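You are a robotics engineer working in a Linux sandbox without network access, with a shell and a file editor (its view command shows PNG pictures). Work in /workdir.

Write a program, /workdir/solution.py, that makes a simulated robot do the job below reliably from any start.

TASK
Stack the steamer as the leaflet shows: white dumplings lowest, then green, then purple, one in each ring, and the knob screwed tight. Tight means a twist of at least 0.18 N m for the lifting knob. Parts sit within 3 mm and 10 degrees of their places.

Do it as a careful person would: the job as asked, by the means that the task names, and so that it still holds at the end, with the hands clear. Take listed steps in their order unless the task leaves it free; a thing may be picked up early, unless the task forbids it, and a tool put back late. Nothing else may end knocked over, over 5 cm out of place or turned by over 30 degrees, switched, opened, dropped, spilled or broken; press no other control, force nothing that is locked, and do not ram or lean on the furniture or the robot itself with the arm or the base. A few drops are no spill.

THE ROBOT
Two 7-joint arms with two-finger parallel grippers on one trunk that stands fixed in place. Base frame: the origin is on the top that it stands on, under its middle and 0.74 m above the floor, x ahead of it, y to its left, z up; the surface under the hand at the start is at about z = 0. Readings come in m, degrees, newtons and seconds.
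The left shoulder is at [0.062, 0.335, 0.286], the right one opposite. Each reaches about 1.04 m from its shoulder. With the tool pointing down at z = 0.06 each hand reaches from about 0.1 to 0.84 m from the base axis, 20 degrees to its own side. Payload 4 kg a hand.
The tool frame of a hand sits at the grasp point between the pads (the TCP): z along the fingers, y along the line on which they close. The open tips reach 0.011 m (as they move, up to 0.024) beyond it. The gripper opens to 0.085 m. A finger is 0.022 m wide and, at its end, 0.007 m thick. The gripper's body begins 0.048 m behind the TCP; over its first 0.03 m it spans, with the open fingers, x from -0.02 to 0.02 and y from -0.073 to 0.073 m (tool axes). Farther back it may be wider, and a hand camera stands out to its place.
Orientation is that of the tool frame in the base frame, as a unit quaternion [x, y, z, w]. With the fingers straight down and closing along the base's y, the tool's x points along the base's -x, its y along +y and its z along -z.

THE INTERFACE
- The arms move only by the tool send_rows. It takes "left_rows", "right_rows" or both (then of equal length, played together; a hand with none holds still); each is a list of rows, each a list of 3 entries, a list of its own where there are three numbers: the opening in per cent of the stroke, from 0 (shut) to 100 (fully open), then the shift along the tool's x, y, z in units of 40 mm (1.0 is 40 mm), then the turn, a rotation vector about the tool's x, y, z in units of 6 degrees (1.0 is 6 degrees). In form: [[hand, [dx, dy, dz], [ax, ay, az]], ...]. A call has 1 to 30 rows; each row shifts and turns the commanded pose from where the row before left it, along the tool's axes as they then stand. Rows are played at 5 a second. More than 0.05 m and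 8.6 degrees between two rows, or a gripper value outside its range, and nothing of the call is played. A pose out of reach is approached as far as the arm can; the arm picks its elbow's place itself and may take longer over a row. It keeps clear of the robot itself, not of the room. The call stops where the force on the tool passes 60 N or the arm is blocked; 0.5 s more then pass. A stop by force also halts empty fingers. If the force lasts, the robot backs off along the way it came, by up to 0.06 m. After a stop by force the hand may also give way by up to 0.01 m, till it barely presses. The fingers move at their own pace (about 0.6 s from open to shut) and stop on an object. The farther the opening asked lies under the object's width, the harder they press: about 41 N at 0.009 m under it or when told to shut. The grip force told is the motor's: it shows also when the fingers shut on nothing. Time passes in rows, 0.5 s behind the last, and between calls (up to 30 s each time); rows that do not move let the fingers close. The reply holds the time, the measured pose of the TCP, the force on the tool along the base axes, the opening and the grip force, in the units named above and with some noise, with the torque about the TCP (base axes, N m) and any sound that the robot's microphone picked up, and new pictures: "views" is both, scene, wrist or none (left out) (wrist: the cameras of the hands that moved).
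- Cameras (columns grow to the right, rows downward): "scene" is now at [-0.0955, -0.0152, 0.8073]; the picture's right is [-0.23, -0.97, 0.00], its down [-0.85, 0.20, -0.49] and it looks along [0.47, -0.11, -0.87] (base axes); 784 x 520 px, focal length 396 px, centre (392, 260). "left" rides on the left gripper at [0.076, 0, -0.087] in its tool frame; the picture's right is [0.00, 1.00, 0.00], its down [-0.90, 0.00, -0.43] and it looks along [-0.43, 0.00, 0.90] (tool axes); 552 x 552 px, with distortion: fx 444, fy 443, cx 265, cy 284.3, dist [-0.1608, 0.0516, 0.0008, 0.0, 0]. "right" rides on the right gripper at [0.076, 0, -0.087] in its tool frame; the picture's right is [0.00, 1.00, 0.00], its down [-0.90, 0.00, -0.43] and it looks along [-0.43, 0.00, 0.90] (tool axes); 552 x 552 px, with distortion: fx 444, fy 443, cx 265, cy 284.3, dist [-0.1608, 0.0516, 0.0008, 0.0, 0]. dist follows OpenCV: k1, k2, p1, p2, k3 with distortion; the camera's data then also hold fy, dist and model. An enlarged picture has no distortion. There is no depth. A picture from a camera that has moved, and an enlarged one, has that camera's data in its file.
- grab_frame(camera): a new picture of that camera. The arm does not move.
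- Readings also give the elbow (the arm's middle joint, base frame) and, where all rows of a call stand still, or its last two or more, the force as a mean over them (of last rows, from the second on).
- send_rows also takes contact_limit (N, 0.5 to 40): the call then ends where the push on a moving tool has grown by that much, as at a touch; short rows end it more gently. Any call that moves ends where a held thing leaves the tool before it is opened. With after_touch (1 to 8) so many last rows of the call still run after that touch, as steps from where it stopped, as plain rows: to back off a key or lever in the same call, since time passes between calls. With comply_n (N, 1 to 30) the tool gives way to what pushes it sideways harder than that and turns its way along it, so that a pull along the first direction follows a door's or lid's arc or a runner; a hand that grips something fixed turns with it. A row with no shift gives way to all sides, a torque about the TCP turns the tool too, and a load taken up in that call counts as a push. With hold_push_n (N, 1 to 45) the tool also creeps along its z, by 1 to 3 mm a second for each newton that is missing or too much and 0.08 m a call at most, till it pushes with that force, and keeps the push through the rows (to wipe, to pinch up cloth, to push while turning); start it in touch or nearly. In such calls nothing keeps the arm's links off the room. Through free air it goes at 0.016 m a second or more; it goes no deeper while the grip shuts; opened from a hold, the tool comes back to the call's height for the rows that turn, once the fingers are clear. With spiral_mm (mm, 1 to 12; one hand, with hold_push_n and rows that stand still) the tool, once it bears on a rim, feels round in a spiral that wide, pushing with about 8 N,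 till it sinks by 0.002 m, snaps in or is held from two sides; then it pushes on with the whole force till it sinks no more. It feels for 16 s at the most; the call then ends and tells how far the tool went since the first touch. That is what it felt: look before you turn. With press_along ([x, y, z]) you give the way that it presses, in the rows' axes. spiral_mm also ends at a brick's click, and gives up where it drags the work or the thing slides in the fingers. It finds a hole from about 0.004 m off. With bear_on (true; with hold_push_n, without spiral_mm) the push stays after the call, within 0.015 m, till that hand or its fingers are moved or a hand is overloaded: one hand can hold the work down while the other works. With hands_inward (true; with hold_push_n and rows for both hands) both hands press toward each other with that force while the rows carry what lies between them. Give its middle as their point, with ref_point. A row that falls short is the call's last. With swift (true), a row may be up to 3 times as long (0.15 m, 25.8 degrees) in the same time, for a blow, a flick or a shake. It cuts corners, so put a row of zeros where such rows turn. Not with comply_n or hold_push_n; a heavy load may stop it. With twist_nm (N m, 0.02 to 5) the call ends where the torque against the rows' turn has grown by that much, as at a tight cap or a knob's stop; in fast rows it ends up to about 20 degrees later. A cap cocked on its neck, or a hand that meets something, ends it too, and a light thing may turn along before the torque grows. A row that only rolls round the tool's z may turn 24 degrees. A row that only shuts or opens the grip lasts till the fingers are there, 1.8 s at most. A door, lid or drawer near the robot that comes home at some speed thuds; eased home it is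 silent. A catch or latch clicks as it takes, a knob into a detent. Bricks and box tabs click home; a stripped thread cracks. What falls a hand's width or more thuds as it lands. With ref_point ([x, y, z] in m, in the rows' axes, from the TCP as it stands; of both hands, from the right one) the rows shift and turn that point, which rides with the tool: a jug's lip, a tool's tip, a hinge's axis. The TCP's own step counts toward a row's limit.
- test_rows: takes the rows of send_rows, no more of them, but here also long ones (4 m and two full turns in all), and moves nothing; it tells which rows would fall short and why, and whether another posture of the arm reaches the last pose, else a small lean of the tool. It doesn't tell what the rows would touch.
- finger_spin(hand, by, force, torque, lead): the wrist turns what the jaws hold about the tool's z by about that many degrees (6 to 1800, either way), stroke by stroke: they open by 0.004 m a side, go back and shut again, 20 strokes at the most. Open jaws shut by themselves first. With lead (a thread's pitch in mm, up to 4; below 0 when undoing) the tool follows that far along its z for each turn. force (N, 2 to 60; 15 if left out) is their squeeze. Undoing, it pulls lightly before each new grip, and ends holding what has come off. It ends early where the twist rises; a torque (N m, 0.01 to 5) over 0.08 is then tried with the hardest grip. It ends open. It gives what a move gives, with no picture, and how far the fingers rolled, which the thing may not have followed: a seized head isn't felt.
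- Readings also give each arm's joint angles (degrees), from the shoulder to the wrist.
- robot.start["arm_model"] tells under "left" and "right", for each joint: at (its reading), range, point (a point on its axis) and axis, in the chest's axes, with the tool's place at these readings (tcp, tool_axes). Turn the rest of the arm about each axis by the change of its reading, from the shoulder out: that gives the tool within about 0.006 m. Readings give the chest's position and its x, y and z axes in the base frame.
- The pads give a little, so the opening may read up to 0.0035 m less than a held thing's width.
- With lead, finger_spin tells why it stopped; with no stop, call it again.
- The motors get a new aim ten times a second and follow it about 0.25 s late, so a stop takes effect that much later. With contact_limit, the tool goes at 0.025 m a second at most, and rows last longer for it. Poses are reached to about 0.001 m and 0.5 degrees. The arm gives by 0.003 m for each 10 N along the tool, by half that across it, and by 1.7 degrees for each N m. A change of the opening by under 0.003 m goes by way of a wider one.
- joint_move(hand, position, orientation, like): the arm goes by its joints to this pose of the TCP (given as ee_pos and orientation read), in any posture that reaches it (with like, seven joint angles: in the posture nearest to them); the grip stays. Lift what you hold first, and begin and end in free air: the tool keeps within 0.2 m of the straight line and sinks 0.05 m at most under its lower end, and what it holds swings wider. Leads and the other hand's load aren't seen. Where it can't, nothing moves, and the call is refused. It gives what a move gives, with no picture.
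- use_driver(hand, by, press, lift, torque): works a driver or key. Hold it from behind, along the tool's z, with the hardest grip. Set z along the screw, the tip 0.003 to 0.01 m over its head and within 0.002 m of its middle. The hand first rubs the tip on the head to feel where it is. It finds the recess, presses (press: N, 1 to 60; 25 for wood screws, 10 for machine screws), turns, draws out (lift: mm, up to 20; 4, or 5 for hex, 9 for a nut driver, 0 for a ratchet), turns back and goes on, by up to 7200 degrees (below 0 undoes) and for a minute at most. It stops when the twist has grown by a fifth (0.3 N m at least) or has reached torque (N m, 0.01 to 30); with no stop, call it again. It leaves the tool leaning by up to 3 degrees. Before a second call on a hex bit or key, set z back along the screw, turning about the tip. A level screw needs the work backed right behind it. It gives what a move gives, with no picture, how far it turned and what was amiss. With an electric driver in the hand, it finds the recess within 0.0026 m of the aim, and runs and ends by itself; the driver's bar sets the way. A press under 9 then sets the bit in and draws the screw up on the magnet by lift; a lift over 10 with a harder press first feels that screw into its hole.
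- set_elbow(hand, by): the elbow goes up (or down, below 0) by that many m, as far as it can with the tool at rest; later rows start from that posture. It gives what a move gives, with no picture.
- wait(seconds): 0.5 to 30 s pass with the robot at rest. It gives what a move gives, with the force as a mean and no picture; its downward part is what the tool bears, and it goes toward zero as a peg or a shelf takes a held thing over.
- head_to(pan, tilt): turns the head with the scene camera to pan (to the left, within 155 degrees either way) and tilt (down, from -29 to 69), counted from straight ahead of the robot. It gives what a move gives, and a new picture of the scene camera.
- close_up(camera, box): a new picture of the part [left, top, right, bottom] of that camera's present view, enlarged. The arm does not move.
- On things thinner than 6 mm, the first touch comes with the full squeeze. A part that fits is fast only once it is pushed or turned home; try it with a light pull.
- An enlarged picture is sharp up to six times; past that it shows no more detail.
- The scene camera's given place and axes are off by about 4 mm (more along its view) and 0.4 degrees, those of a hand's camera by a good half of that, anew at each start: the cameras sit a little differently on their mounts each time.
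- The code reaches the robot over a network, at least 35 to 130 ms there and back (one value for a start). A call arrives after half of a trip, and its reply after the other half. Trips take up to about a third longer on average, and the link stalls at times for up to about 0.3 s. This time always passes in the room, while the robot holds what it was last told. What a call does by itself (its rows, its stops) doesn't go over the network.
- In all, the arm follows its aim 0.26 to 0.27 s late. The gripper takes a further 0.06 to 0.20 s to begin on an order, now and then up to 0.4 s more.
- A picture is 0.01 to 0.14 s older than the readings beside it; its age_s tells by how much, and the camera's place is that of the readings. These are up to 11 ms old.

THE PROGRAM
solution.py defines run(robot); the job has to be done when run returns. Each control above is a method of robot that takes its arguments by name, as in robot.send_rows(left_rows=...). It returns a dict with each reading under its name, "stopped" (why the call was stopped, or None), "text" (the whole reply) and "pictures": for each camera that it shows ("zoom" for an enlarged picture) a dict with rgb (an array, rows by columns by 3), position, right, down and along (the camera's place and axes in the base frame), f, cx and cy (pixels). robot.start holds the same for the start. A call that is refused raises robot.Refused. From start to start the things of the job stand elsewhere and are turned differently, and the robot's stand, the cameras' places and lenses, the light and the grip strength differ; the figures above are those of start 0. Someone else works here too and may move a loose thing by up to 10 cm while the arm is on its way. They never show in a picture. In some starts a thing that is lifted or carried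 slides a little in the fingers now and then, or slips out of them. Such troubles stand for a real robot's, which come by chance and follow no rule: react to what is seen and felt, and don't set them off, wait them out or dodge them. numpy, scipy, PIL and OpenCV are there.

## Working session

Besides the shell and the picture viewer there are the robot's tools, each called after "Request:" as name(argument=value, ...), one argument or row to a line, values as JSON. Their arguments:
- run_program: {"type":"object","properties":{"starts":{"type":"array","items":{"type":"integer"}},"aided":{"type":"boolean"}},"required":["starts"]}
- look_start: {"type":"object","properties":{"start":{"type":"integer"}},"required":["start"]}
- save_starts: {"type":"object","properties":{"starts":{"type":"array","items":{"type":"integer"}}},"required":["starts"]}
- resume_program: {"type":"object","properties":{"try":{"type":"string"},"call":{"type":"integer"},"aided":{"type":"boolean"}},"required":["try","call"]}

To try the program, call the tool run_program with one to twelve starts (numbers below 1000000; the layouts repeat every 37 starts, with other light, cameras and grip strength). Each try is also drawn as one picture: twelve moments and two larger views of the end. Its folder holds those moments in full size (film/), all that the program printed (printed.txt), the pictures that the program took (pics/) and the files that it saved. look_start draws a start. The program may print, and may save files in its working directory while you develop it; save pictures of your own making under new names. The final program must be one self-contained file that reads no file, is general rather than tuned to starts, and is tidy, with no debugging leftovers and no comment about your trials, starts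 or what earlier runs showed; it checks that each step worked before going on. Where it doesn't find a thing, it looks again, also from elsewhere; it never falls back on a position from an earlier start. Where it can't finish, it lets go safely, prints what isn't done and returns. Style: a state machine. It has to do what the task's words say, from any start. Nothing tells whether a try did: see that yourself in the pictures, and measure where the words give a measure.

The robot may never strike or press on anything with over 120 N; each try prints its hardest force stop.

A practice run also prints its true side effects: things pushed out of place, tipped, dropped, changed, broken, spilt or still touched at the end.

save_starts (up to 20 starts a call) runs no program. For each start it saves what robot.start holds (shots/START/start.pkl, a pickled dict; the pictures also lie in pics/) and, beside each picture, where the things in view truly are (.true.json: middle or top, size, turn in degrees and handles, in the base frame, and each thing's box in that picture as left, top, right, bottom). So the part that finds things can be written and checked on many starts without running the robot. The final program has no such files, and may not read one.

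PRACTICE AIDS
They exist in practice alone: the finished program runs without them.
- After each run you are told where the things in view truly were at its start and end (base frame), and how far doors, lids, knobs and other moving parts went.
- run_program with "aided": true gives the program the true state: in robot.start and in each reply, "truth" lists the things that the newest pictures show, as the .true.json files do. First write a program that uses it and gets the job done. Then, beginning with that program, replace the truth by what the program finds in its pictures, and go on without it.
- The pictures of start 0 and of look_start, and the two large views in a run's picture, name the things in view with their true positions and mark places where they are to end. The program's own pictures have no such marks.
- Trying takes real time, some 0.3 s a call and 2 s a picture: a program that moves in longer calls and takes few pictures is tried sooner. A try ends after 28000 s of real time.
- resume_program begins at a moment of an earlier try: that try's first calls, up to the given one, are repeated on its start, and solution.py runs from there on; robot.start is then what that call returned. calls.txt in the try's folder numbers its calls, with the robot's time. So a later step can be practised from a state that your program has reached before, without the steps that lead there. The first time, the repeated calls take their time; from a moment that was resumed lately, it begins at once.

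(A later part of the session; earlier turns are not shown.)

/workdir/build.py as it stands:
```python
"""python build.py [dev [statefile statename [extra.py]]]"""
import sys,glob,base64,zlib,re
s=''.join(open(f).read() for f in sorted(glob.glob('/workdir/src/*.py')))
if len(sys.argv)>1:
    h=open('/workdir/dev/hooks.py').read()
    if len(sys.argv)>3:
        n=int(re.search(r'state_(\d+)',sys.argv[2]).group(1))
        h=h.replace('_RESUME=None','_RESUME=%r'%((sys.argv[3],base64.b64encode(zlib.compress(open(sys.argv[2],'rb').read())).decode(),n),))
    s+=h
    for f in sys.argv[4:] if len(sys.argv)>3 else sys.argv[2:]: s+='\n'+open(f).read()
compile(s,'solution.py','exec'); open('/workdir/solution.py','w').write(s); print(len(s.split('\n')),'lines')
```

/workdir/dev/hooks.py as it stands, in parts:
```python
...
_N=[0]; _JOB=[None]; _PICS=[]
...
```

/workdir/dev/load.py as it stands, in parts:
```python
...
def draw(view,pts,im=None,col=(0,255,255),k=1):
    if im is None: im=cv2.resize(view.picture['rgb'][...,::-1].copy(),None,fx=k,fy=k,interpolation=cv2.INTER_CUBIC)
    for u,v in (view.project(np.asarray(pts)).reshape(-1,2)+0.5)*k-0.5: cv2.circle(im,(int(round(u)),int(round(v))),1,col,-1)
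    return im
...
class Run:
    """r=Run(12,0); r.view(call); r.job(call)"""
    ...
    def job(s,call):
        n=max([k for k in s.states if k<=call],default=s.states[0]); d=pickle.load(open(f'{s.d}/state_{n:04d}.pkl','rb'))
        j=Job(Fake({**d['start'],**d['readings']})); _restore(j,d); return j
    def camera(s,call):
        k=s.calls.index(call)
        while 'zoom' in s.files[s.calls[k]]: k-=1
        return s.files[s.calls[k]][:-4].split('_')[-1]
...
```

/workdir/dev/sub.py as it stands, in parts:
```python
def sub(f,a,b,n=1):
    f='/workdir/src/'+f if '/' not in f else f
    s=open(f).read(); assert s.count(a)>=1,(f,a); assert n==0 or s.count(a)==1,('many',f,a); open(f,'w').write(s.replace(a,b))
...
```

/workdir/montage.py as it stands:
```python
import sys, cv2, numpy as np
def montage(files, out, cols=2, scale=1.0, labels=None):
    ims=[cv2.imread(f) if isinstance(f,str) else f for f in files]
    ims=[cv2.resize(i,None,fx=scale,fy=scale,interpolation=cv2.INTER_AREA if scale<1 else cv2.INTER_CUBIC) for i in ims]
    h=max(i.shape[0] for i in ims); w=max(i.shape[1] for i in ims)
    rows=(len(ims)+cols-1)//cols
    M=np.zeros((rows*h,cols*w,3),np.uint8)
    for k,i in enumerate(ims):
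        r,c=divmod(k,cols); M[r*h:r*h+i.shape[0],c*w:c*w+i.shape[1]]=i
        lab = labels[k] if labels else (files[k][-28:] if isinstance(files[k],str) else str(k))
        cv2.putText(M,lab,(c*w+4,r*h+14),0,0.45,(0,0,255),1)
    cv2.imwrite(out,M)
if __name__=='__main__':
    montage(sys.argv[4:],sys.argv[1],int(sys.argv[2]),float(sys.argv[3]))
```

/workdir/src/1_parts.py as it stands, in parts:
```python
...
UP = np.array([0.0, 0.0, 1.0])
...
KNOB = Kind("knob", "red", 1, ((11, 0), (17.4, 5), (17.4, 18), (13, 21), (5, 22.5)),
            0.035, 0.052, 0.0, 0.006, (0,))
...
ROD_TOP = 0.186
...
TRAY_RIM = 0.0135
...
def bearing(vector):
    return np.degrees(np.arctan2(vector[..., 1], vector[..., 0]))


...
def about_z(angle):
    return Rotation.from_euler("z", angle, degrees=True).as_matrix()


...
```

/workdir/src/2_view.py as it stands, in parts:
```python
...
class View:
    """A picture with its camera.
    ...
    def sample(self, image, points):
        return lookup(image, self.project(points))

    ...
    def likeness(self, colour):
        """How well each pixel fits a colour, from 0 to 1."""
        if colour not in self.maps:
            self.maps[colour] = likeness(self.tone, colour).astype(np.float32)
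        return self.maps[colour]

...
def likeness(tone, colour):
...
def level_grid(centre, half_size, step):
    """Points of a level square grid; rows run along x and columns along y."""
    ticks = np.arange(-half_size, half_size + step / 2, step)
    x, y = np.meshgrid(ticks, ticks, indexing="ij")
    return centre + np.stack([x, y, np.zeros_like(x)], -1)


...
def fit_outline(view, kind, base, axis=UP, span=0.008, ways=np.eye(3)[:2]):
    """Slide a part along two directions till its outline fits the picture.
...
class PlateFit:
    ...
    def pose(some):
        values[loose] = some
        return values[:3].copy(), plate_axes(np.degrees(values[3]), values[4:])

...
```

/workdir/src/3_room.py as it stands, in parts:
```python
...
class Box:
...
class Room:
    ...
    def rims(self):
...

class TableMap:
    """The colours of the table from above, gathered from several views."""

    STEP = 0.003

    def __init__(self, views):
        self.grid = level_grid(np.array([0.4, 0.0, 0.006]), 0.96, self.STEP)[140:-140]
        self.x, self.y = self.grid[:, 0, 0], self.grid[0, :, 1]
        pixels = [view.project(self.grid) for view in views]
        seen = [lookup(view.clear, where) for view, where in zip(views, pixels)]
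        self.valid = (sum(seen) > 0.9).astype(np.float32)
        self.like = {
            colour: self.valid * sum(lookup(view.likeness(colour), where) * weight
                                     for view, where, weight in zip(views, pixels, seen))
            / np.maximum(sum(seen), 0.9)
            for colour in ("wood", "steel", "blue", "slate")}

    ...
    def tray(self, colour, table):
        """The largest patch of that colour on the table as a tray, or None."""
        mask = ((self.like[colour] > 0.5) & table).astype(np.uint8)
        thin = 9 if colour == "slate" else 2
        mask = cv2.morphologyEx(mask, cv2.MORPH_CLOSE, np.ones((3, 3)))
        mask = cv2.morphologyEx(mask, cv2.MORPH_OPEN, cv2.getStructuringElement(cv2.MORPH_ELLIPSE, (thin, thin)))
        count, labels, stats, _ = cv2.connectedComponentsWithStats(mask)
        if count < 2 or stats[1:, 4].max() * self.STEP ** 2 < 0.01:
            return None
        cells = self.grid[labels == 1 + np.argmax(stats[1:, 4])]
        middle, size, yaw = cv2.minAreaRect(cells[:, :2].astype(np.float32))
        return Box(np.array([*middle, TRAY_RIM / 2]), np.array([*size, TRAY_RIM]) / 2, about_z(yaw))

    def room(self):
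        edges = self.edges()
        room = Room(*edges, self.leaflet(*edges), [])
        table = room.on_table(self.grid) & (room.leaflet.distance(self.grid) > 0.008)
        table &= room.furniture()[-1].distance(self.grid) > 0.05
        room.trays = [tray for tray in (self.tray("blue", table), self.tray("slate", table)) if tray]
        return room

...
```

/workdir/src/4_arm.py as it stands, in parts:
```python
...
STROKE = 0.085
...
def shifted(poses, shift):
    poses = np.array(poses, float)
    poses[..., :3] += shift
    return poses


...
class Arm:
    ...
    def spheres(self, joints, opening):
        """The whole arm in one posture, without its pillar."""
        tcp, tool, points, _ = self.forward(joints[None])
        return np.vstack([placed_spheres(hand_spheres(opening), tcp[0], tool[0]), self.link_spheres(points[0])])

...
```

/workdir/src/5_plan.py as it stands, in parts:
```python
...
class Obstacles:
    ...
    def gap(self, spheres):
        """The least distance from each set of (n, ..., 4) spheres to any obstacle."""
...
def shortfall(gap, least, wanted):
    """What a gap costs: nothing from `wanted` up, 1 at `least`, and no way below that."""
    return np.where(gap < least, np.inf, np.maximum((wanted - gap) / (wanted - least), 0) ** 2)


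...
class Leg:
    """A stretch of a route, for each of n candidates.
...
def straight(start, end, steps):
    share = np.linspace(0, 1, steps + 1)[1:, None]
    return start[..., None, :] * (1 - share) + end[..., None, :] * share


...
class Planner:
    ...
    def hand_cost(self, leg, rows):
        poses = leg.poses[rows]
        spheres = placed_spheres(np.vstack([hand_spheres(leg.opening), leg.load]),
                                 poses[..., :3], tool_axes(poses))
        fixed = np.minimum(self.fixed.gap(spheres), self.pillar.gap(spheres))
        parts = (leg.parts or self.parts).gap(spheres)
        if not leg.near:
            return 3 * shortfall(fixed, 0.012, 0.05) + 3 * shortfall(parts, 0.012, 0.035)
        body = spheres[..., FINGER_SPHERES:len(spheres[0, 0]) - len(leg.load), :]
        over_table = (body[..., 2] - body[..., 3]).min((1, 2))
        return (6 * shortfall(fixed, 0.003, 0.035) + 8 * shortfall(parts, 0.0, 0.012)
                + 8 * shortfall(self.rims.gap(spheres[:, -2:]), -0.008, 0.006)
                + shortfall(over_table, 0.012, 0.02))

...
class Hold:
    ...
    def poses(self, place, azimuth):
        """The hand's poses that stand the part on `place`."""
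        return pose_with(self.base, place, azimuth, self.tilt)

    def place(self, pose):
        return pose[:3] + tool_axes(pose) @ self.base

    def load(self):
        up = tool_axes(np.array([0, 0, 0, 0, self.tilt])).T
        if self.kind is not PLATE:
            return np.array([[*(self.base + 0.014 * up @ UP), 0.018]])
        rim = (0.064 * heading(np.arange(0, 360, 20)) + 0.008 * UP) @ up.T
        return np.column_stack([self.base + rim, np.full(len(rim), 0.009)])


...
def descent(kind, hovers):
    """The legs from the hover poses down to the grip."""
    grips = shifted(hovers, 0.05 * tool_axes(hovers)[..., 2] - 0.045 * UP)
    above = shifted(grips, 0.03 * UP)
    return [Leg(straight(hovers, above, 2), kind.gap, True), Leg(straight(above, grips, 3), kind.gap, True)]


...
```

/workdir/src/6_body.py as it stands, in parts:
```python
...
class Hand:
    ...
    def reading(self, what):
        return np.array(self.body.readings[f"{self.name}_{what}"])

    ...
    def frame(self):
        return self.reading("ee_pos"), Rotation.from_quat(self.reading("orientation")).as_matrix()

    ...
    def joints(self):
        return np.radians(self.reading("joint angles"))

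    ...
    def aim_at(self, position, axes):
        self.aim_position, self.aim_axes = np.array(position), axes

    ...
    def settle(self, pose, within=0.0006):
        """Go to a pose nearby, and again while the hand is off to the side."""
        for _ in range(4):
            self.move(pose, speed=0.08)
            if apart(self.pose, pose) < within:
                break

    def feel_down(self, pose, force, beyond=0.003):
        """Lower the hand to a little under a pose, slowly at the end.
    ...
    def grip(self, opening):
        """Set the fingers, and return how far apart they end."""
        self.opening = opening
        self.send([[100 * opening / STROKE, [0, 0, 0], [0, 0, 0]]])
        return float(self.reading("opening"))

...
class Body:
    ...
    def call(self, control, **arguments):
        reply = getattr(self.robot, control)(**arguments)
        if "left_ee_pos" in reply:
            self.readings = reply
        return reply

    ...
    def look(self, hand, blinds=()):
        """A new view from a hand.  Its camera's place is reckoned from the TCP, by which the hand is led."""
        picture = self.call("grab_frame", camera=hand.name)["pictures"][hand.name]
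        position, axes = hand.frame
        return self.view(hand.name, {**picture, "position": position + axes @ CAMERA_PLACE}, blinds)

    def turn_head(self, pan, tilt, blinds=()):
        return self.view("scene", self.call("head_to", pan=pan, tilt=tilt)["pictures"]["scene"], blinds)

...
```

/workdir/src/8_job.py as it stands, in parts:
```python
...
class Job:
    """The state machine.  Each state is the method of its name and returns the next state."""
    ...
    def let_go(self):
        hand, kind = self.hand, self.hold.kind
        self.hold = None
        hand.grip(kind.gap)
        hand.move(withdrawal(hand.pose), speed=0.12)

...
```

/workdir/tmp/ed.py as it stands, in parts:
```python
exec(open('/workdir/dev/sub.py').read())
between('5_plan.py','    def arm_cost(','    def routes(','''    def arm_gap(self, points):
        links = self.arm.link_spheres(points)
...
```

View /workdir/runs/014_start12/film.png

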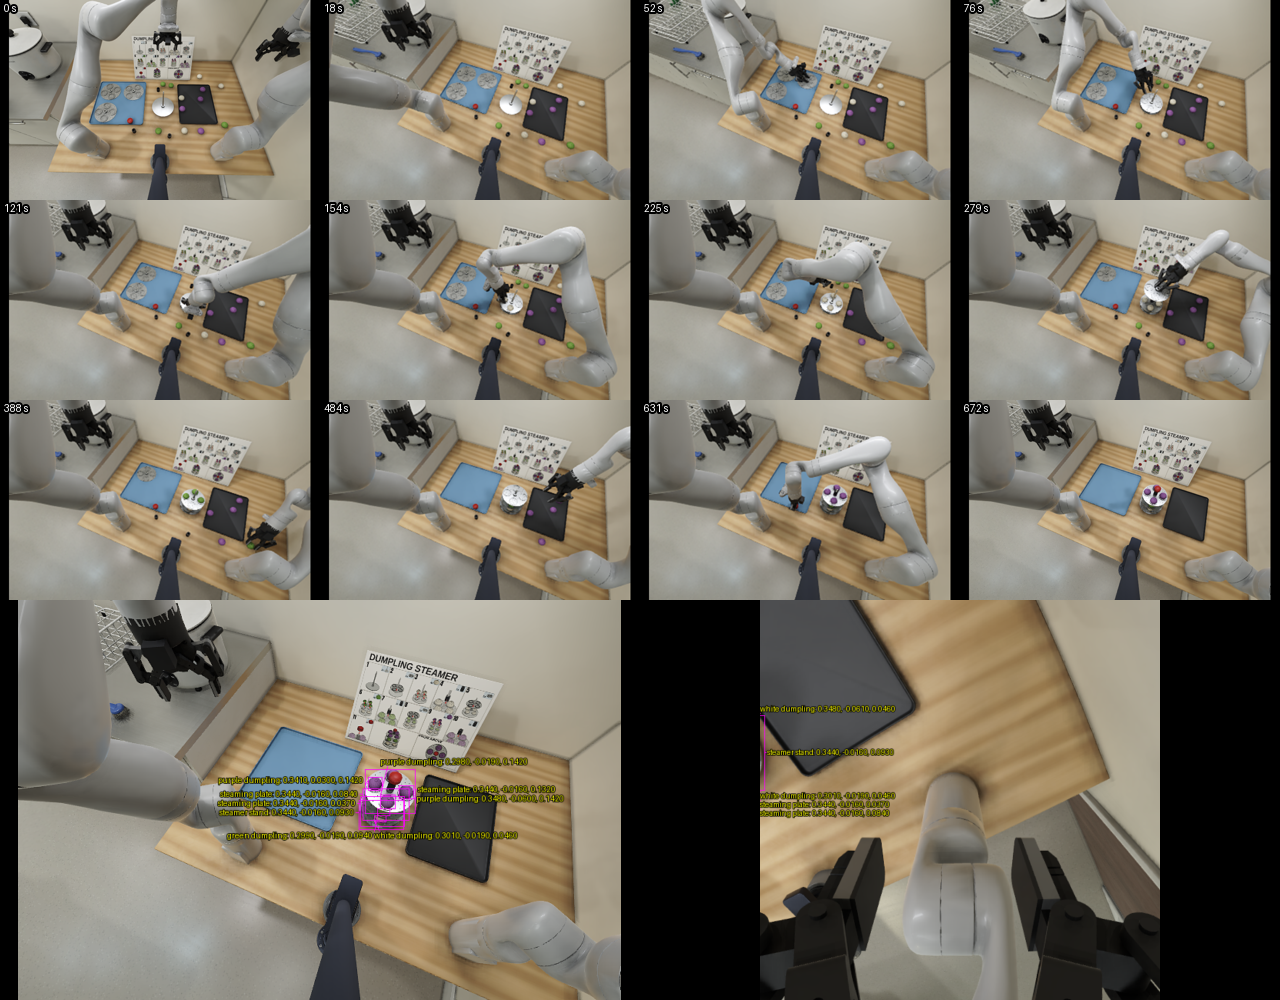

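```bash
cd /workdir && grep -h -o "{'name': '[a-z ]*knob[^}]*}" runs/*/printed.txt | sort | uniq -c | head; python - <<'E'
import json,glob
for f in sorted(glob.glob('/workdir/shots/*/pics/*.true.json')):
    t=json.load(open(f)); t=t if isinstance(t,list) else t.get('things',t)
    for x in t:
        if 'knob' in x['name']: print(f.split('/')[3],x)
E
cut -c1-300 runs/010_start0/printed.txt | grep -v "^     \[" | grep -v "^tiny\|^drift" | tail -32; ls runs/010_start0/pics runs/011_start0/pics | grep png
```

```text
TEST {'stopped': None, 'text': 'left hand would fall short: row 2 (row 2: joint 4 at its end (1 is at the shoulder); short by 0.622 m and 0.0 degrees; no clear posture reaches the last pose from here)', 'left hand would fall short': 'row 2 (row 2: joint 4 at its end (1 is at the shoulder); short by 
TEST {'stopped': None, 'text': 'left hand would fall short: row 1 (row 1: joint 4 at its end (1 is at the shoulder); short by 0.15 m and 0.0 degrees; no clear posture reaches the last pose from here)', 'left hand would fall short': 'row 1 (row 1: joint 4 at its end (1 is at the shoulder); short by 0
19 26.3 left [0.1624 0.079  0.1381] err [44.398   6.7243 37.4073] [3.9557 4.7201 0.2643] q [32.4, 10.2, -55.4, 145.0, 57.3, 26.8, -98.2] F [-0.1, -0.9, 0.0] M [0.01, 0.01, 0.0] op 0.0851 0.1 stop None
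knob [0.139 0.046 0.015]
21 27.3 left [0.1624 0.0791 0.1381] err [ 50.9865 -69.7987  85.2146] [51.8397 33.1823 31.8729] q [32.4, 10.1, -55.4, 145.0, 57.3, 26.8, -98.1] F [-0.1, 0.2, -0.2] M [0.02, -0.02, 0.0] op 0.0851 0.1 stop None
23 29.2 left [0.1384 0.0462 0.0761] err [-0.5722  0.1521 -0.4   ] [ 0.2937  0.137  -0.2403] q [36.7, 34.1, -51.2, 131.1, 47.6, 36.1, -84.0] F [-0.1, 0.6, 0.0] M [-0.06, 0.01, -0.04] op 0.0509 0.0 stop None
24 31.9 left [0.1394 0.0445 0.0272] err [ 0.4278 -1.5479  0.7   ] [-0.1762  0.1861 -0.2403] q [45.3, 39.5, -39.5, 133.6, 61.7, 27.1, -96.3] F [0.3, 1.3, 0.2] M [-0.03, 0.02, 0.02] op 0.0509 0.1 stop None
25 33.7 left [0.1394 0.0444 0.0275]  q [45.3, 39.5, -39.6, 133.7, 61.7, 27.1, -96.3] F [0.1, -0.2, 0.4] M [0.02, 0.06, -0.02] op 0.0351 40.9 stop None
26 35.6 left [0.1382 0.0484 0.2561] err [-0.7722  2.3521 -0.4   ] [-0.1077  0.0392  0.3764] q [3.1, 17.2, -86.1, 113.6, 18.8, 66.2, -57.0] F [-0.2, -1.3, -0.7] M [0.03, 0.03, -0.01] op 0.0351 40.7 stop None
27 37.8 left [ 0.3344 -0.109   0.2425] err [ 0.4 -2.   0. ] [ 0.0978 -0.4014 -0.2403] q [27.7, 44.4, -61.7, 75.0, 38.8, 82.3, -46.7] F [0.4, -0.3, -0.2] M [0.0, 0.0, 0.04] op 0.0351 40.3 stop None
28 39.1 left [ 0.333  -0.1075  0.2223] err [-1.  -0.5 -0.2] [0.1861 0.1762 0.2297] q [27.5, 45.4, -60.8, 77.2, 39.0, 79.7, -47.7] F [0.9, 0.1, 0.5] M [0.02, 0.01, -0.03] op 0.0351 40.4 stop None
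no IK [ 0.263  -0.2299  0.1947]
Traceback (most recent call last):
  File "solution.py", line 141, in run
    pp,QQ=view_pose(T-0.025*up,60,100,0.25); jmove(b,'right',pp,QQ); pic=b.frame('right'); zoom_at(b,'right',pic,T-0.025*up,50)
                                                                                           ~~~~~~~^^^^^^^^^^^^^^^^^^^^^^^^^^^^^
  File "solution.py", line 60, in zoom_at
    return b.zoom(cam,[max(0,u-half*W/H),max(0,v-half),min(W,u+half*W/H),min(H,v+half)])
           ~~~~~~^^^^^^^^^^^^^^^^^^^^^^^^^^^^^^^^^^^^^^^^^^^^^^^^^^^^^^^^^^^^^^^^^^^^^^^
  File "solution.py", line 49, in zoom
    def zoom(s,cam,box): return s.take(s.r.close_up(camera=cam,box=[int(round(b)) for b in box]))['pictures']['zoom']
                                       ~~~~~~~~~~~~^^^^^^^^^^^^^^^^^^^^^^^^^^^^^^^^^^^^^^^^^^^^^
Refused: 1532 is not a number from 0 to 552
000_left.png
000_right.png
000_scene.png
025_left.png
027_zoom.png
028_left.png
029_zoom.png
030_left.png
033_left.png
034_left.png
035_left.png
035_scene.png
037_right.png
039_right.png
040_right.png
041_right.png
042_zoom.png
045_zoom.png
048_zoom.png
051_zoom.png
054_zoom.png
057_zoom.png
```

```bash
cd /workdir && cat tmp/t5.py | head -60; cat dev/sub.py; for s in 0 12 3 5; do python - <<E
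exec(open('dev/load.py').read())
r=Run(14,$s); j=r.job(60); print(r.calls[:14],[r.camera(c) for c in r.calls[:14]])
for t in j.bench.room.trays: print(t.centre,t.half*2,bearing(t.axes[:,0]))
E
done
```

```text
exec(open('/workdir/dev/load.py').read())
class Fake:
    class Refused(Exception): pass
    def __init__(s,st): s.start=st
def setq(job,hand,q):
    tcp,tool=(p[0] for p in hand.arm.forward(q[None])[:2]); r=job.body.readings=dict(job.body.readings)
    r[hand.name+'_joint angles']=np.degrees(q); r[hand.name+'_ee_pos']=tcp; r[hand.name+'_orientation']=Rotation.from_matrix(tool).as_quat(); hand.aim_at(tcp,tool)
def setup(s):
    st=pickle.load(open(f'shots/{s}/start.pkl','rb')); T=json.load(open(f'shots/{s}/pics/000_scene.true.json'))['things']
    job=Job(Fake(st)); body=job.body
    v=body.view('scene',st['pictures']['scene']); body.tints['scene']=wood_tint(v,level_grid(np.array([0.35,0,0]),0.35,0.005).reshape(-1,3)); v=body.view('scene',v.picture)
    b=job.bench=Bench(TableMap([v]).room())
    for t in T:
        k={'steamer stand':STAND,'steaming plate':PLATE,'spacer sleeve':SLEEVE,'white dumpling':WHITE,'green dumpling':GREEN,'purple dumpling':PURPLE}[t['name']]
        th=Thing(k,np.array([*t['centre'][:2],t['foot_top_z'][0]]),t['yaw'])
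        if k is STAND: b.stand=th
        else: b.loose.append(th)
    b.take_in(body.view('scene',v.picture,b.blinds()),np.array([0.35,0,0]),0.85,sure=False)
    furniture=Obstacles(boxes=b.room.furniture())
    for hand in body.hands:
        hand.rest=max([hand.arm.rest_posture(o) for o in (30,20,10,0,-10)],key=lambda j:min(furniture.gap(hand.arm.spheres(j,STROKE)[None,:-13])[0],0.05))
        hand.calibrated=True
    return job
if __name__=='__main__':
  for s in map(int,sys.argv[1:]):
    job=setup(s); b=job.bench; out=[]; t0=time.time()
    for h in job.body.hands:
        r=job.planner(h,other_at_rest=False).routes(h.joints,h.pose,h.rest_pose()[None],(TRAVEL_HEIGHT,0.35),h.opening)
        out.append('park%s:%s'%(h.name[0],'%.0f'%r[0].cost if r else 'NONE')); setq(job,h,h.rest); h.parked=True
    while b.steps_left():
        kind,tier=job.step
        def put(at=None):
            b.stacked.append(Thing(kind,(b.free_rings()[0] if at is None else at) if kind in DUMPLINGS else b.stand.at+seat_height(kind,tier)*UP,b.stand.yaw))
        if not b.of_kind(kind): put(); continue
        t=time.time()
        try: job.choose()
        except CannotFinish as e:
            out.append(f'\n  FAIL {kind.name} {[t.at.round(3) for t in b.of_kind(kind)]}\n'); b.loose.remove(b.of_kind(kind)[0]); put(); continue
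        p=job.pick; h=p.hand; o=job.body.other(h); setq(job,o,o.rest); o.parked=True; h.parked=False
        setq(job,h,p.route.joints); g=p.route.legs[-1][-1]; hold=usual_hold(kind,g[4],g[3]-p.thing.yaw); b.loose.remove(p.thing)
        c=job.plan_carry(job.planner(h),h.joints,g,hold,p.aside); setq(job,h,c.joints); at=hold.place(c.legs[3][-1])
        out.append('%s%s%s%.0f(%.0fs)'%(kind.name[:2],h.name[0].upper(),'*'*p.aside+'^'*p.from_rest,p.cost,time.time()-t))
        if p.aside: b.loose.append(Thing(kind,at,c.legs[3][-1][3]-hold.turn))
        else:
            put(at)
            goals=looking_at(b.stand.at+ROD_TOP*UP,AZIMUTHS,CAMERA_LEAN,0.15)
            r=job.planner(h).routes(h.joints,h.pose,goals,(0.0,TRAVEL_HEIGHT,0.33),STROKE)
            if r: setq(job,h,r[0].joints); out[-1]+='i%.0f'%r[0].cost
            else: out[-1]+='iNONE'
    print(s,' '.join(out),'total %.0fs'%(time.time()-t0),flush=True)
def sub(f,a,b,n=1):
    f='/workdir/src/'+f if '/' not in f else f
    s=open(f).read(); assert s.count(a)>=1,(f,a); assert n==0 or s.count(a)==1,('many',f,a); open(f,'w').write(s.replace(a,b))
def between(f,a,b,new):
    f='/workdir/src/'+f if '/' not in f else f
    s=open(f).read(); i=s.index(a); j=s.index(b,i+1) if b else len(s); open(f,'w').write(s[:i]+new+s[j:])
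[1, 2, 6, 7, 8, 9, 10, 11, 12, 13, 14, 15, 17, 19] ['scene', 'scene', 'left', 'right', 'scene', 'scene', 'scene', 'scene', 'scene', 'scene', 'scene', 'scene', 'left', 'left']
[0.388  0.1845 0.0067] [0.342  0.339  0.0135] 0.0
[ 0.385  -0.342   0.0067] [0.324  0.24   0.0135] 0.0
[1, 2, 7, 8, 9, 10, 11, 12, 13, 14, 15, 16, 18, 20] ['scene', 'scene', 'left', 'right', 'scene', 'scene', 'scene', 'scene', 'scene', 'scene', 'scene', 'scene', 'left', 'left']
[0.3895 0.285  0.0067] [0.342  0.339  0.0135] 89.99999999999999
[ 0.3805 -0.2415  0.0067] [0.315  0.237  0.0135] 0.0
[1, 2, 7, 8, 9, 10, 11, 12, 13, 14, 15, 16, 18, 20] ['scene', 'scene', 'left', 'right', 'scene', 'scene', 'scene', 'scene', 'scene', 'scene', 'scene', 'scene', 'left', 'left']
[0.388  0.0825 0.0067] [0.339  0.342  0.0135] 89.99999999999999
[ 0.376  -0.4425  0.0067] [0.318  0.243  0.0135] 0.0
[1, 2, 7, 8, 9, 10, 11, 12, 13, 14, 15, 16, 18, 20] ['scene', 'scene', 'left', 'right', 'scene', 'scene', 'scene', 'scene', 'scene', 'scene', 'scene', 'scene', 'left', 'left']
[0.3385 0.435  0.0067] [0.339  0.336  0.0135] 0.0
[ 0.3325 -0.09    0.0067] [0.321  0.24   0.0135] 0.0
```

```bash
cd /workdir && python - <<'E'
exec(open('dev/sub.py').read())
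sub('3_room.py','''class TableMap:
''','''def fit_tray(views, tray):
    """The tray with each of its sides moved to where the wood begins in these views."""
    shifts = np.arange(-0.02, 0.0205, 0.001)
    options = []
    for turn in np.arange(-2, 2.1, 0.5):
        axes, score, sides = about_z(turn) @ tray.axes, 0.0, []
        for along, side in product((0, 1), (-1, 1)):
            out = side * axes[:, along]
            line = tray.centre * [1, 1, 0] + tray.half[along] * out
            points = (line + shifts[:, None, None] * out
                      + np.linspace(-0.85, 0.85, 50)[:, None] * tray.half[1 - along] * axes[:, 1 - along])
            steps = -0.5 * np.abs(shifts)
            for view in views:
                edge = points + TRAY_RIM * UP * ((view.position - line) @ out < 0)
                inside, outside = (view.sample(view.likeness("wood"), edge + way * out) for way in (-0.002, 0.002))
                steps = steps + ((outside - inside) * view.sample(view.clear, edge)).mean(1)
            score += steps.max()
            sides.append(side * (tray.half[along] + shifts[np.argmax(steps)]))
        low, high = np.reshape(sides, (2, 2)).T
        options.append((score, Box(tray.centre + axes[:, :2] @ (low + high) / 2,
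                                   np.append((high - low) / 2, tray.half[2]), axes)))
    return max(options, key=lambda option: option[0])[1]


class TableMap:
''')
sub('3_room.py','''        self.grid = level_grid(np.array([0.4, 0.0, 0.006])''','''        self.views = views
        self.grid = level_grid(np.array([0.4, 0.0, 0.006])''')
sub('3_room.py','''        return Box(np.array([*middle, TRAY_RIM / 2]), np.array([*size, TRAY_RIM]) / 2, about_z(yaw))''','''        rough = Box(np.array([*middle, TRAY_RIM / 2]), np.array([*size, TRAY_RIM]) / 2, about_z(yaw))
        return fit_tray(self.views, rough)''')
E
cat > tmp/t6.py <<'E'
exec(open('/workdir/dev/load.py').read())
for s in (0,12,3,5):
    r=Run(14,s); j=r.job(60)
    cs=[c for c in r.calls if r.camera(c)=='scene'][2:6]
    vs=[View(load(r.files[c]),j.body.mounts['scene'],j.body.tints['scene'],r.meta[c][3]) for c in cs]
    t=time.time(); room=TableMap(vs).room(); print(s,'%.1fs'%(time.time()-t))
    for t in room.trays: print('  ',t.centre[:2],t.half[:2]*2,round(bearing(t.axes[:,0]),1))
    j.bench.room=room
    if s in(0,12):
        ims=[]
        for c in [c for c in r.calls if r.camera(c)!='scene'][10::9][:6] if s==0 else (419,421):
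            v=r.view(c); im=None
            for t in room.trays:
                u=np.linspace(-1,1,80); pts=np.vstack([np.column_stack([a,b,np.ones(80)]) for a,b in((u,u*0+1),(u,u*0-1),(u*0+1,u),(u*0-1,u))])*t.half@t.axes.T+t.centre
                im=draw(v,pts,im)
            cv2.imwrite(f'tmp/tr{s}_{c}.png',im)
montage(sorted(glob.glob('tmp/tr*_*.png')),'tmp/m1.png',4,0.7)
E
rm -f tmp/tr*png; python tmp/t6.py
```

```text
0 0.4s
   [0.384  0.1795] [0.342 0.343] 0.0
   [ 0.378 -0.341] [0.31  0.238] 0.0
12 0.3s
   [0.384  0.2805] [0.343 0.342] 90.0
   [ 0.377  -0.2405] [0.312 0.239] 0.0
3 0.3s
   [0.384 0.079] [0.344 0.344] 89.5
   [ 0.3735 -0.441 ] [0.317 0.238] -1.0
5 0.3s
   [0.335  0.4305] [0.342 0.339] 0.0
   [ 0.3275 -0.09  ] [0.309 0.24 ] -0.5
```

View /workdir/tmp/m1.png

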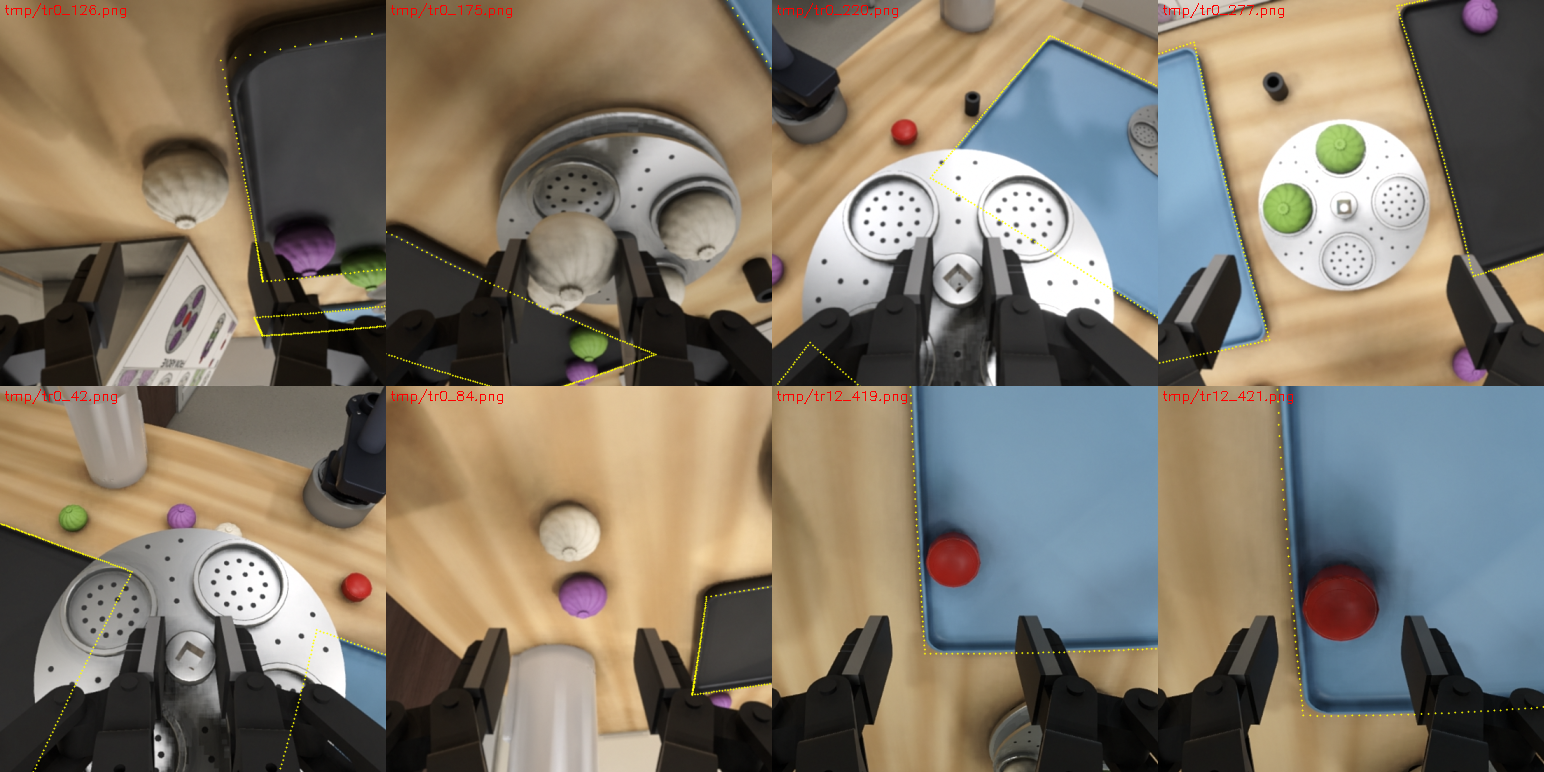

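```bash
cd /workdir && python - <<'E'
exec(open('dev/sub.py').read())
sub('5_plan.py','''8 * shortfall(self.rims.gap(spheres[:, -2:]), -0.008, 0.006)''','''8 * shortfall(self.rims.gap(spheres[:, -2:]), -0.002, 0.006)''')
sub('5_plan.py','''    """The legs from the hover poses down to the grip."""''','''    """The legs from the hover poses down to the grip, and the shutting of the fingers."""''')
sub('5_plan.py','''    return [Leg(straight(hovers, above, 2), kind.gap, True), Leg(straight(above, grips, 3), kind.gap, True)]''','''    return [Leg(straight(hovers, above, 2), kind.gap, True), Leg(straight(above, grips, 3), kind.gap, True),
            Leg(grips[:, None], kind.width, True)]''')
E
cat > dev/k1.py <<'E'
def _knob_fit(j,guess,ways):
    v=j.body.look(j.hand); b,fit,inv=fit_outline(v,KNOB,guess,span=0.008,ways=ways)
    print('    knob',_N[0],b,'fit %.2f view %.2f'%(fit,inv),'tcp',j.hand.pose); return b
def _screw(j):
    hand,hold,stand=j.hand,j.hold,j.bench.stand; h=hand.name
    print('hold',hold.base,hold.tilt)
    goal=hold.poses(stand.at+ROD_TOP*UP,j.goal[3])
    hand.settle(shifted(goal,0.012*UP),within=0.0004)
    ax=hand.frame[1]
    _knob_fit(j,hold.place(hand.pose),ax.T[:2])
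    hand.feel_down(goal,3,beyond=0.008)
    ways=np.array([ax[:,1],UP])
    b=_knob_fit(j,stand.at+ROD_TOP*UP,ways)
    print([ (k,v) for k,v in j.body.readings.items() if 'allow' in k])
    def roll(op,total,step,**o):
        n=int(np.ceil(abs(total)/step)); r=j.body.call('send_rows',**{h+'_rows':[[100*op/STROKE,[0,0,0],[0,0,total/n/6]]]*n},**o)
        print('    roll',total,'j7',r[h+'_joint angles'][6],r[h+'_ee_pos'],'F',r[h+'_ft_force'],'M',r[h+'_moment'],r[h+'_opening'],r['stopped'],[v for k,v in r.items() if 'allow' in k],r['clock'])
        return r
    lim=[v for k,v in j.body.readings.items() if 'allow' in k and k.startswith(h)]
    print(lim,hand.joints[6],np.degrees(hand.arm.limits[6]))
    for i in range(12):
        room=np.degrees(hand.arm.limits[6][1]-hand.joints[6])-25
        r=roll(0.0 if i==0 else 0.03,min(360,room),24,hold_push_n=3,twist_nm=0.1)
        hand.aim_at(*hand.frame); hand.grip(0.048)
        b=_knob_fit(j,b,np.array([hand.frame[1][:,1],UP]))
        if r['stopped']: break
        roll(0.048,-360,24); hand.aim_at(*hand.frame)
        hand.settle(np.array([*stand.at[:2],b[2]+0.027,hand.pose[3],0]))
        print('   grip',hand.grip(0.03),hand.reading('finger_force'),hand.reading('ft_force'))
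    return None
Job.screw_on=_screw
E
python build.py dev runs/014_start12/state_0416.pkl choose dev/k1.py
```

```text
2263 lines
```

Request:
resume_program(
  try="014_start12",
  call=416,
  aided=true,
)

```text
start 12: the program ran to its end; ended at 732 s after 107 calls; force stops 0; side effects: ds knob is still touched; picture: runs/015_start12/film.png
truly, at the start (base frame, m): steamer stand middle [0.344, -0.016, 0.093], turned -85.0 degrees; steaming plate middle [0.466, 0.362, 0.013], turned -70.0 degrees; white dumpling middle [0.178, -0.147, 0.015], turned -92.0 degrees; white dumpling middle [0.411, -0.145, 0.019], turned -120.0 degrees; white dumpling middle [0.522, -0.445, 0.015], turned -126.0 degrees; white dumpling middle [0.612, -0.299, 0.015], turned 94.0 degrees; spacer sleeve middle [0.479, 0.018, 0.016], turned -175.0 degrees; steaming plate middle [0.466, 0.196, 0.013], turned -35.0 degrees; green dumpling middle [0.175, 0.011, 0.015], turned 162.0 degrees; green dumpling middle [0.522, -0.076, 0.015], turned 38.0 degrees; green dumpling middle [0.218, -0.4, 0.015], turned 139.0 degrees; green dumpling middle [0.534, -0.016, 0.015], turned -92.0 degrees; spacer sleeve middle [0.143, -0.055, 0.016], turned -155.0 degrees; steaming plate middle [0.3, 0.362, 0.013], turned -90.0 degrees; purple dumpling middle [0.486, -0.303, 0.019], turned 21.0 degrees; purple dumpling middle [0.326, -0.144, 0.019], turned 29.0 degrees
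truly, at the end (base frame, m): steamer stand middle [0.344, -0.016, 0.093], turned -85.0 degrees; steaming plate middle [0.344, -0.016, 0.132], turned 5.0 degrees; white dumpling middle [0.3, -0.019, 0.046], turned -100.0 degrees; white dumpling middle [0.391, -0.013, 0.046], turned 168.0 degrees; spacer sleeve middle [0.345, -0.016, 0.061], turned 175.0 degrees; steaming plate middle [0.344, -0.016, 0.037], turned -85.0 degrees; green dumpling middle [0.347, -0.061, 0.094], turned 85.0 degrees; green dumpling middle [0.299, -0.019, 0.094], turned -38.0 degrees; green dumpling middle [0.39, -0.013, 0.094], turned 145.0 degrees; steaming plate middle [0.344, -0.016, 0.084], turned -86.0 degrees; purple dumpling middle [0.341, 0.03, 0.142], turned 91.0 degrees; purple dumpling middle [0.348, -0.06, 0.142], turned 3.0 degrees; purple dumpling middle [0.298, -0.019, 0.142], turned -101.0 degrees; purple dumpling middle [0.388, -0.012, 0.142], turned -42.0 degrees; spacer sleeve middle [0.344, -0.015, 0.156], turned 60.0 degrees; lifting knob middle [0.343, -0.016, 0.19], turned -136.0 degrees
it 0.63 view 1.00 tcp [  0.3422  -0.0157   0.2046 -68.2383   0.1285]
   c 509 send_rows right [0.342, -0.015, 0.2043] F [0.3, -0.6, 0.0] M [0.03, 0.0, 0.03] op 0.0475 0.1  {} OUT
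    roll -360 j7 175.3 [0.342, -0.015, 0.2043] F [0.3, -0.6, 0.0] M [0.03, 0.0, 0.03] 0.0475 None [[360.0, 0.0]] 718.0
   grip 0.0332 14.2 [ 0.1  0.6 -0.4]
   c 515 send_rows right [0.344, -0.0155, 0.2065] F [0.0, -0.6, -0.8] M [-0.01, 0.02, 0.01] op 0.0332 13.8  {} OUT
    roll -25.499999999999993 j7 175.5 [0.344, -0.0155, 0.2065] F [0.0, -0.6, -0.8] M [-0.01, 0.02, 0.01] 0.0332 None [[360.0, 0.0]] 724.9
    knob 517 [ 0.3444 -0.0167  0.179 ] fit 0.72 view 1.00 tcp [  0.3431  -0.016    0.2063 -68.238    0.0612]
   c 518 send_rows right [0.3416, -0.0154, 0.2056] F [-0.4, 0.4, 0.2] M [-0.04, 0.01, 0.01] op 0.0473 0.1  {} OUT
    roll -360 j7 175.5 [0.3416, -0.0154, 0.2056] F [-0.4, 0.4, 0.2] M [-0.04, 0.01, 0.01] 0.0473 None [[360.0, 0.0]] 727.6
   grip 0.0332 13.0 [ 2.9  1.8 -0.2]
                                                                                                                                                                                                                                                                                                                                                                                                                                                                                                                                                                                                                                                                                                                                                                                                                                                                                                                                                                                                                                                                                                                                                                                                                                                                                                                                                                                                                                                                                                                                                            
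END stacked 18 clock 732.3
```

```bash
cd /workdir && cut -c1-230 runs/015_start12/printed.txt | head -50
```

```text
[ 616.1] #416 choose 
    pick right knob [0.237  0.1922 0.004 ] grip [90.  0.] cost 6.0   cpu 0.5
[ 616.1] #416 approach 
    sight 419 True [0.2355 0.1895 0.004 ] d [-1.577  -2.6731] ('white du', [0.341, 0.03, 0.046], -56.0, 0)
[ 620.5] #419 grasp 
    sight 421 True [0.2359 0.1895 0.004 ] d [ 0.428 -0.025] ('white du', [0.341, 0.03, 0.046], -56.0, 0)
   c 423 send_rows right [0.2363, 0.1892, 0.0329] F [0.9, 1.1, -0.3] M [-0.01, 0.0, 0.03] op 0.0519 0.1  {} 
[ 630.9] #424 carry 
hold [-0.0003 -0.      0.0294] 0.0
    knob 429 [ 0.3431 -0.0128  0.1972] fit 0.71 view 0.68 tcp [  0.3436  -0.0155   0.2266 119.9986  -0.0992]
   c 430 send_rows right [0.3442, -0.0154, 0.22] F [0.5, 0.0, 0.0] M [-0.01, 0.0, 0.02] op 0.0367 34.6  {} 
   c 431 send_rows right [0.3442, -0.0151, 0.2183] F [-0.4, 0.6, 0.7] M [-0.04, 0.0, -0.01] op 0.0367 34.6 stopped in row 4 (right hand): TOUCH {} 
    felt 2.9 off [0.5865 0.0871]
    knob 432 [ 0.3446 -0.015   0.1856] fit 0.61 view 0.70 tcp [  0.3442  -0.0151   0.2183 119.8994  -0.0418]
[("right joints allow a turn about the tool's z of", [240.0, -170.0])]
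[[240.0, -170.0]] 0.3735004599267865 [-175.  175.]
   c 433 send_rows right [0.3439, -0.0147, 0.2151] F [-2.6, 0.7, -0.7] M [0.01, 0.07, -0.05] op 0.0367 34.5  {} 
    roll 128.60000000000002 j7 -81.9 [0.3439, -0.0147, 0.2151] F [-2.6, 0.7, -0.7] M [0.01, 0.07, -0.05] 0.0367 None [[110.0, -300.0]] 643.6
    knob 435 [ 0.3443 -0.0168  0.1783] fit 0.64 view 1.00 tcp [ 0.344  -0.0146  0.2152 -8.8328 -0.3516]
   c 436 send_rows right [0.3429, -0.0153, 0.2154] F [-0.7, -0.6, 0.1] M [0.03, 0.01, -0.02] op 0.0482 0.0  {} OUT
    roll -360 j7 175.3 [0.3429, -0.0153, 0.2154] F [-0.7, -0.6, 0.1] M [0.03, 0.01, -0.02] 0.0482 None [[360.0, 0.0]] 650.2
   grip 0.0349 23.1 [-0.7  0.5  0.7]
   c 439 send_rows right [0.3439, -0.0159, 0.2056] F [3.5, -1.2, 2.3] M [-0.03, 0.03, -0.04] op 0.0349 22.5  {} OUT
    roll -25.19999999999999 j7 175.5 [0.3439, -0.0159, 0.2056] F [3.5, -1.2, 2.3] M [-0.03, 0.03, -0.04] 0.0349 None [[360.0, 0.0]] 653.1
    knob 441 [ 0.3442 -0.0168  0.1794] fit 0.67 view 1.00 tcp [  0.3425  -0.0154   0.2047 -67.8256  -0.2869]
   c 442 send_rows right [0.3426, -0.0154, 0.2047] F [0.8, -1.1, 0.1] M [0.03, -0.01, -0.02] op 0.0479 0.0  {} OUT
    roll -360 j7 175.4 [0.3426, -0.0154, 0.2047] F [0.8, -1.1, 0.1] M [0.03, -0.01, -0.02] 0.0479 None [[360.0, 0.0]] 655.2
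   grip 0.0348 19.7 [ 3.2  0.9 -0.1]
   c 448 send_rows right [0.3439, -0.0159, 0.206] F [1.9, 0.9, -0.2] M [0.12, -0.12, 0.01] op 0.0348 19.6  {} OUT
    roll -25.499999999999993 j7 175.4 [0.3439, -0.0159, 0.206] F [1.9, 0.9, -0.2] M [0.12, -0.12, 0.01] 0.0348 None [[360.0, 0.0]] 661.2
    knob 450 [ 0.3442 -0.0168  0.1794] fit 0.72 view 1.00 tcp [  0.3429  -0.0164   0.206  -68.2381   0.0949]
   c 451 send_rows right [0.3429, -0.0164, 0.206] F [-0.3, 0.1, 0.1] M [-0.03, 0.0, -0.04] op 0.049 0.0  {} OUT
    roll -360 j7 175.3 [0.3429, -0.0164, 0.206] F [-0.3, 0.1, 0.1] M [-0.03, 0.0, -0.04] 0.049 None [[360.0, 0.0]] 663.3
   grip 0.035 20.0 [0.4 0.  0. ]
   c 455 send_rows right [0.3434, -0.0151, 0.2069] F [2.9, 1.1, 0.1] M [0.0, 0.02, 0.04] op 0.035 20.4  {} OUT
    roll -25.400000000000002 j7 175.4 [0.3434, -0.0151, 0.2069] F [2.9, 1.1, 0.1] M [0.0, 0.02, 0.04] 0.035 None [[360.0, 0.0]] 668.0
    knob 457 [ 0.3442 -0.0168  0.1794] fit 0.70 view 1.00 tcp [  0.3426  -0.0154   0.2069 -68.2379   0.1254]
   c 458 send_rows right [0.3426, -0.0154, 0.2068] F [0.7, 0.1, 0.8] M [0.01, 0.0, 0.0] op 0.0476 0.1  {} OUT
    roll -360 j7 175.2 [0.3426, -0.0154, 0.2068] F [0.7, 0.1, 0.8] M [0.01, 0.0, 0.0] 0.0476 None [[360.0, 0.0]] 670.1
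   grip 0.0348 20.5 [3.5 1.7 0.7]
   c 463 send_rows right [0.3431, -0.0153, 0.207] F [4.7, 2.7, 2.6] M [-0.04, -0.03, 0.0] op 0.0348 20.3  {} OUT
    roll -25.499999999999993 j7 175.3 [0.3431, -0.0153, 0.207] F [4.7, 2.7, 2.6] M [-0.04, -0.03, 0.0] 0.0348 None [[360.0, 0.0]] 674.4
    knob 465 [ 0.3443 -0.0168  0.1794] fit 0.68 view 1.00 tcp [  0.3436  -0.0152   0.2068 -68.2379  -0.1254]
   c 466 send_rows right [0.3425, -0.0155, 0.2066] F [0.7, 0.0, -0.1] M [0.0, 0.01, 0.0] op 0.0485 0.1  {} OUT
    roll -360 j7 175.5 [0.3425, -0.0155, 0.2066] F [0.7, 0.0, -0.1] M [0.0, 0.01, 0.0] 0.0485 None [[360.0, 0.0]] 678.0
   grip 0.0344 19.6 [-0.3  0.7  0.9]
   c 469 send_rows right [0.3432, -0.0154, 0.2067] F [2.8, 0.7, -0.9] M [0.01, -0.07, 0.05] op 0.0344 19.8  {} OUT
    roll -25.69999999999998 j7 175.5 [0.3432, -0.0154, 0.2067] F [2.8, 0.7, -0.9] M [0.01, -0.07, 0.05] 0.0344 None [[360.0, 0.0]] 681.7
    knob 471 [ 0.3437 -0.017   0.1796] fit 0.65 view 1.00 tcp [  0.342   -0.0157   0.2067 -68.2381  -0.0949]
   c 472 send_rows right [0.3424, -0.0158, 0.2057] F [0.5, -0.4, 0.2] M [-0.02, 0.01, -0.02] op 0.0485 0.1  {} OUT
```

```bash
cd /workdir && cat > dev/k1.py <<'E'
def _knob_fit(j,guess,ways):
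    v=j.body.look(j.hand); b,fit,inv=fit_outline(v,KNOB,guess,span=0.008,ways=ways)
    print('    knob',_N[0],b,'fit %.2f view %.2f'%(fit,inv),'tcp',j.hand.pose); return b
_r0=_restore
def _restore(j,d):
    _r0(j,d); j.bench.room.trays[0].centre[:2]=0.384,0.2805
def _screw(j):
    hand,hold,stand=j.hand,j.hold,j.bench.stand; h=hand.name
    print('hold',hold.base,hold.tilt)
    goal=hold.poses(stand.at+ROD_TOP*UP,j.goal[3])
    hand.settle(shifted(goal,0.012*UP),within=0.0004)
    ax=hand.frame[1]
    _knob_fit(j,hold.place(hand.pose),ax.T[:2])
    over=hand.feel_down(shifted(goal,-0.007*UP),3,beyond=0.004)
    b=_knob_fit(j,hold.place(hand.pose),ax.T[:2])
    def roll(op,total,step,**o):
        n=max(int(np.ceil(abs(total)/step)),1); r=j.body.call('send_rows',**{h+'_rows':[[100*op/STROKE,[0,0,0],[0,0,total/n/6]]]*n},**o)
        print('    roll',total,'j7',r[h+'_joint angles'][6],hand.pose,'F',r[h+'_ft_force'],'M',r[h+'_moment'],r[h+'_opening'],r['stopped'],[v for k,v in r.items() if 'allow' in k],r['clock'])
        return r
    if over is not None and over>0.003:
        r=roll(0,0,1,hold_push_n=5,spiral_mm=3); print(r['text'][-500:])
    hand.aim_at(*hand.frame); hand.grip(0.048)
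    b=_knob_fit(j,stand.at+0.179*UP,np.array([hand.frame[1][:,1],UP]))
    b=_knob_fit(j,stand.at+0.179*UP,np.eye(3)[:2])
    hand.settle(np.array([*stand.at[:2],0.179+0.026,hand.pose[3],0]),within=0.0004)
    for i in range(6):
        r=j.body.call('finger_spin',hand=h,by=1080,lead=1,torque=0.06,force=12)
        hand.aim_at(*hand.frame)
        b=_knob_fit(j,b,np.array([hand.frame[1][:,1],UP]))
        hand.settle(np.array([*stand.at[:2],hand.pose[2],hand.pose[3],0]),within=0.0004)
        if r['stopped']: break
    roll(0.048,-60,24)
    hand.aim_at(*hand.frame); print('grip',hand.grip(0.0),hand.reading('moment'))
    for i in range(25):
        r=roll(0,4,2)
        if abs(r[h+'_moment'][2])>0.3: break
    for i in range(3): r=j.body.call('wait',seconds=0.5); print({k:v for k,v in r.items() if k.startswith(h) and ('force' in k or 'moment' in k)})
    hand.aim_at(*hand.frame); hand.grip(0.05)
    b=_knob_fit(j,b,np.array([hand.frame[1][:,1],UP]))
    j.let_go(); j.body.look(hand); j.body.turn_head(0,62)
    return None
Job.screw_on=_screw
E
python build.py dev runs/014_start12/state_0416.pkl choose dev/k1.py
```

```text
2274 lines
```

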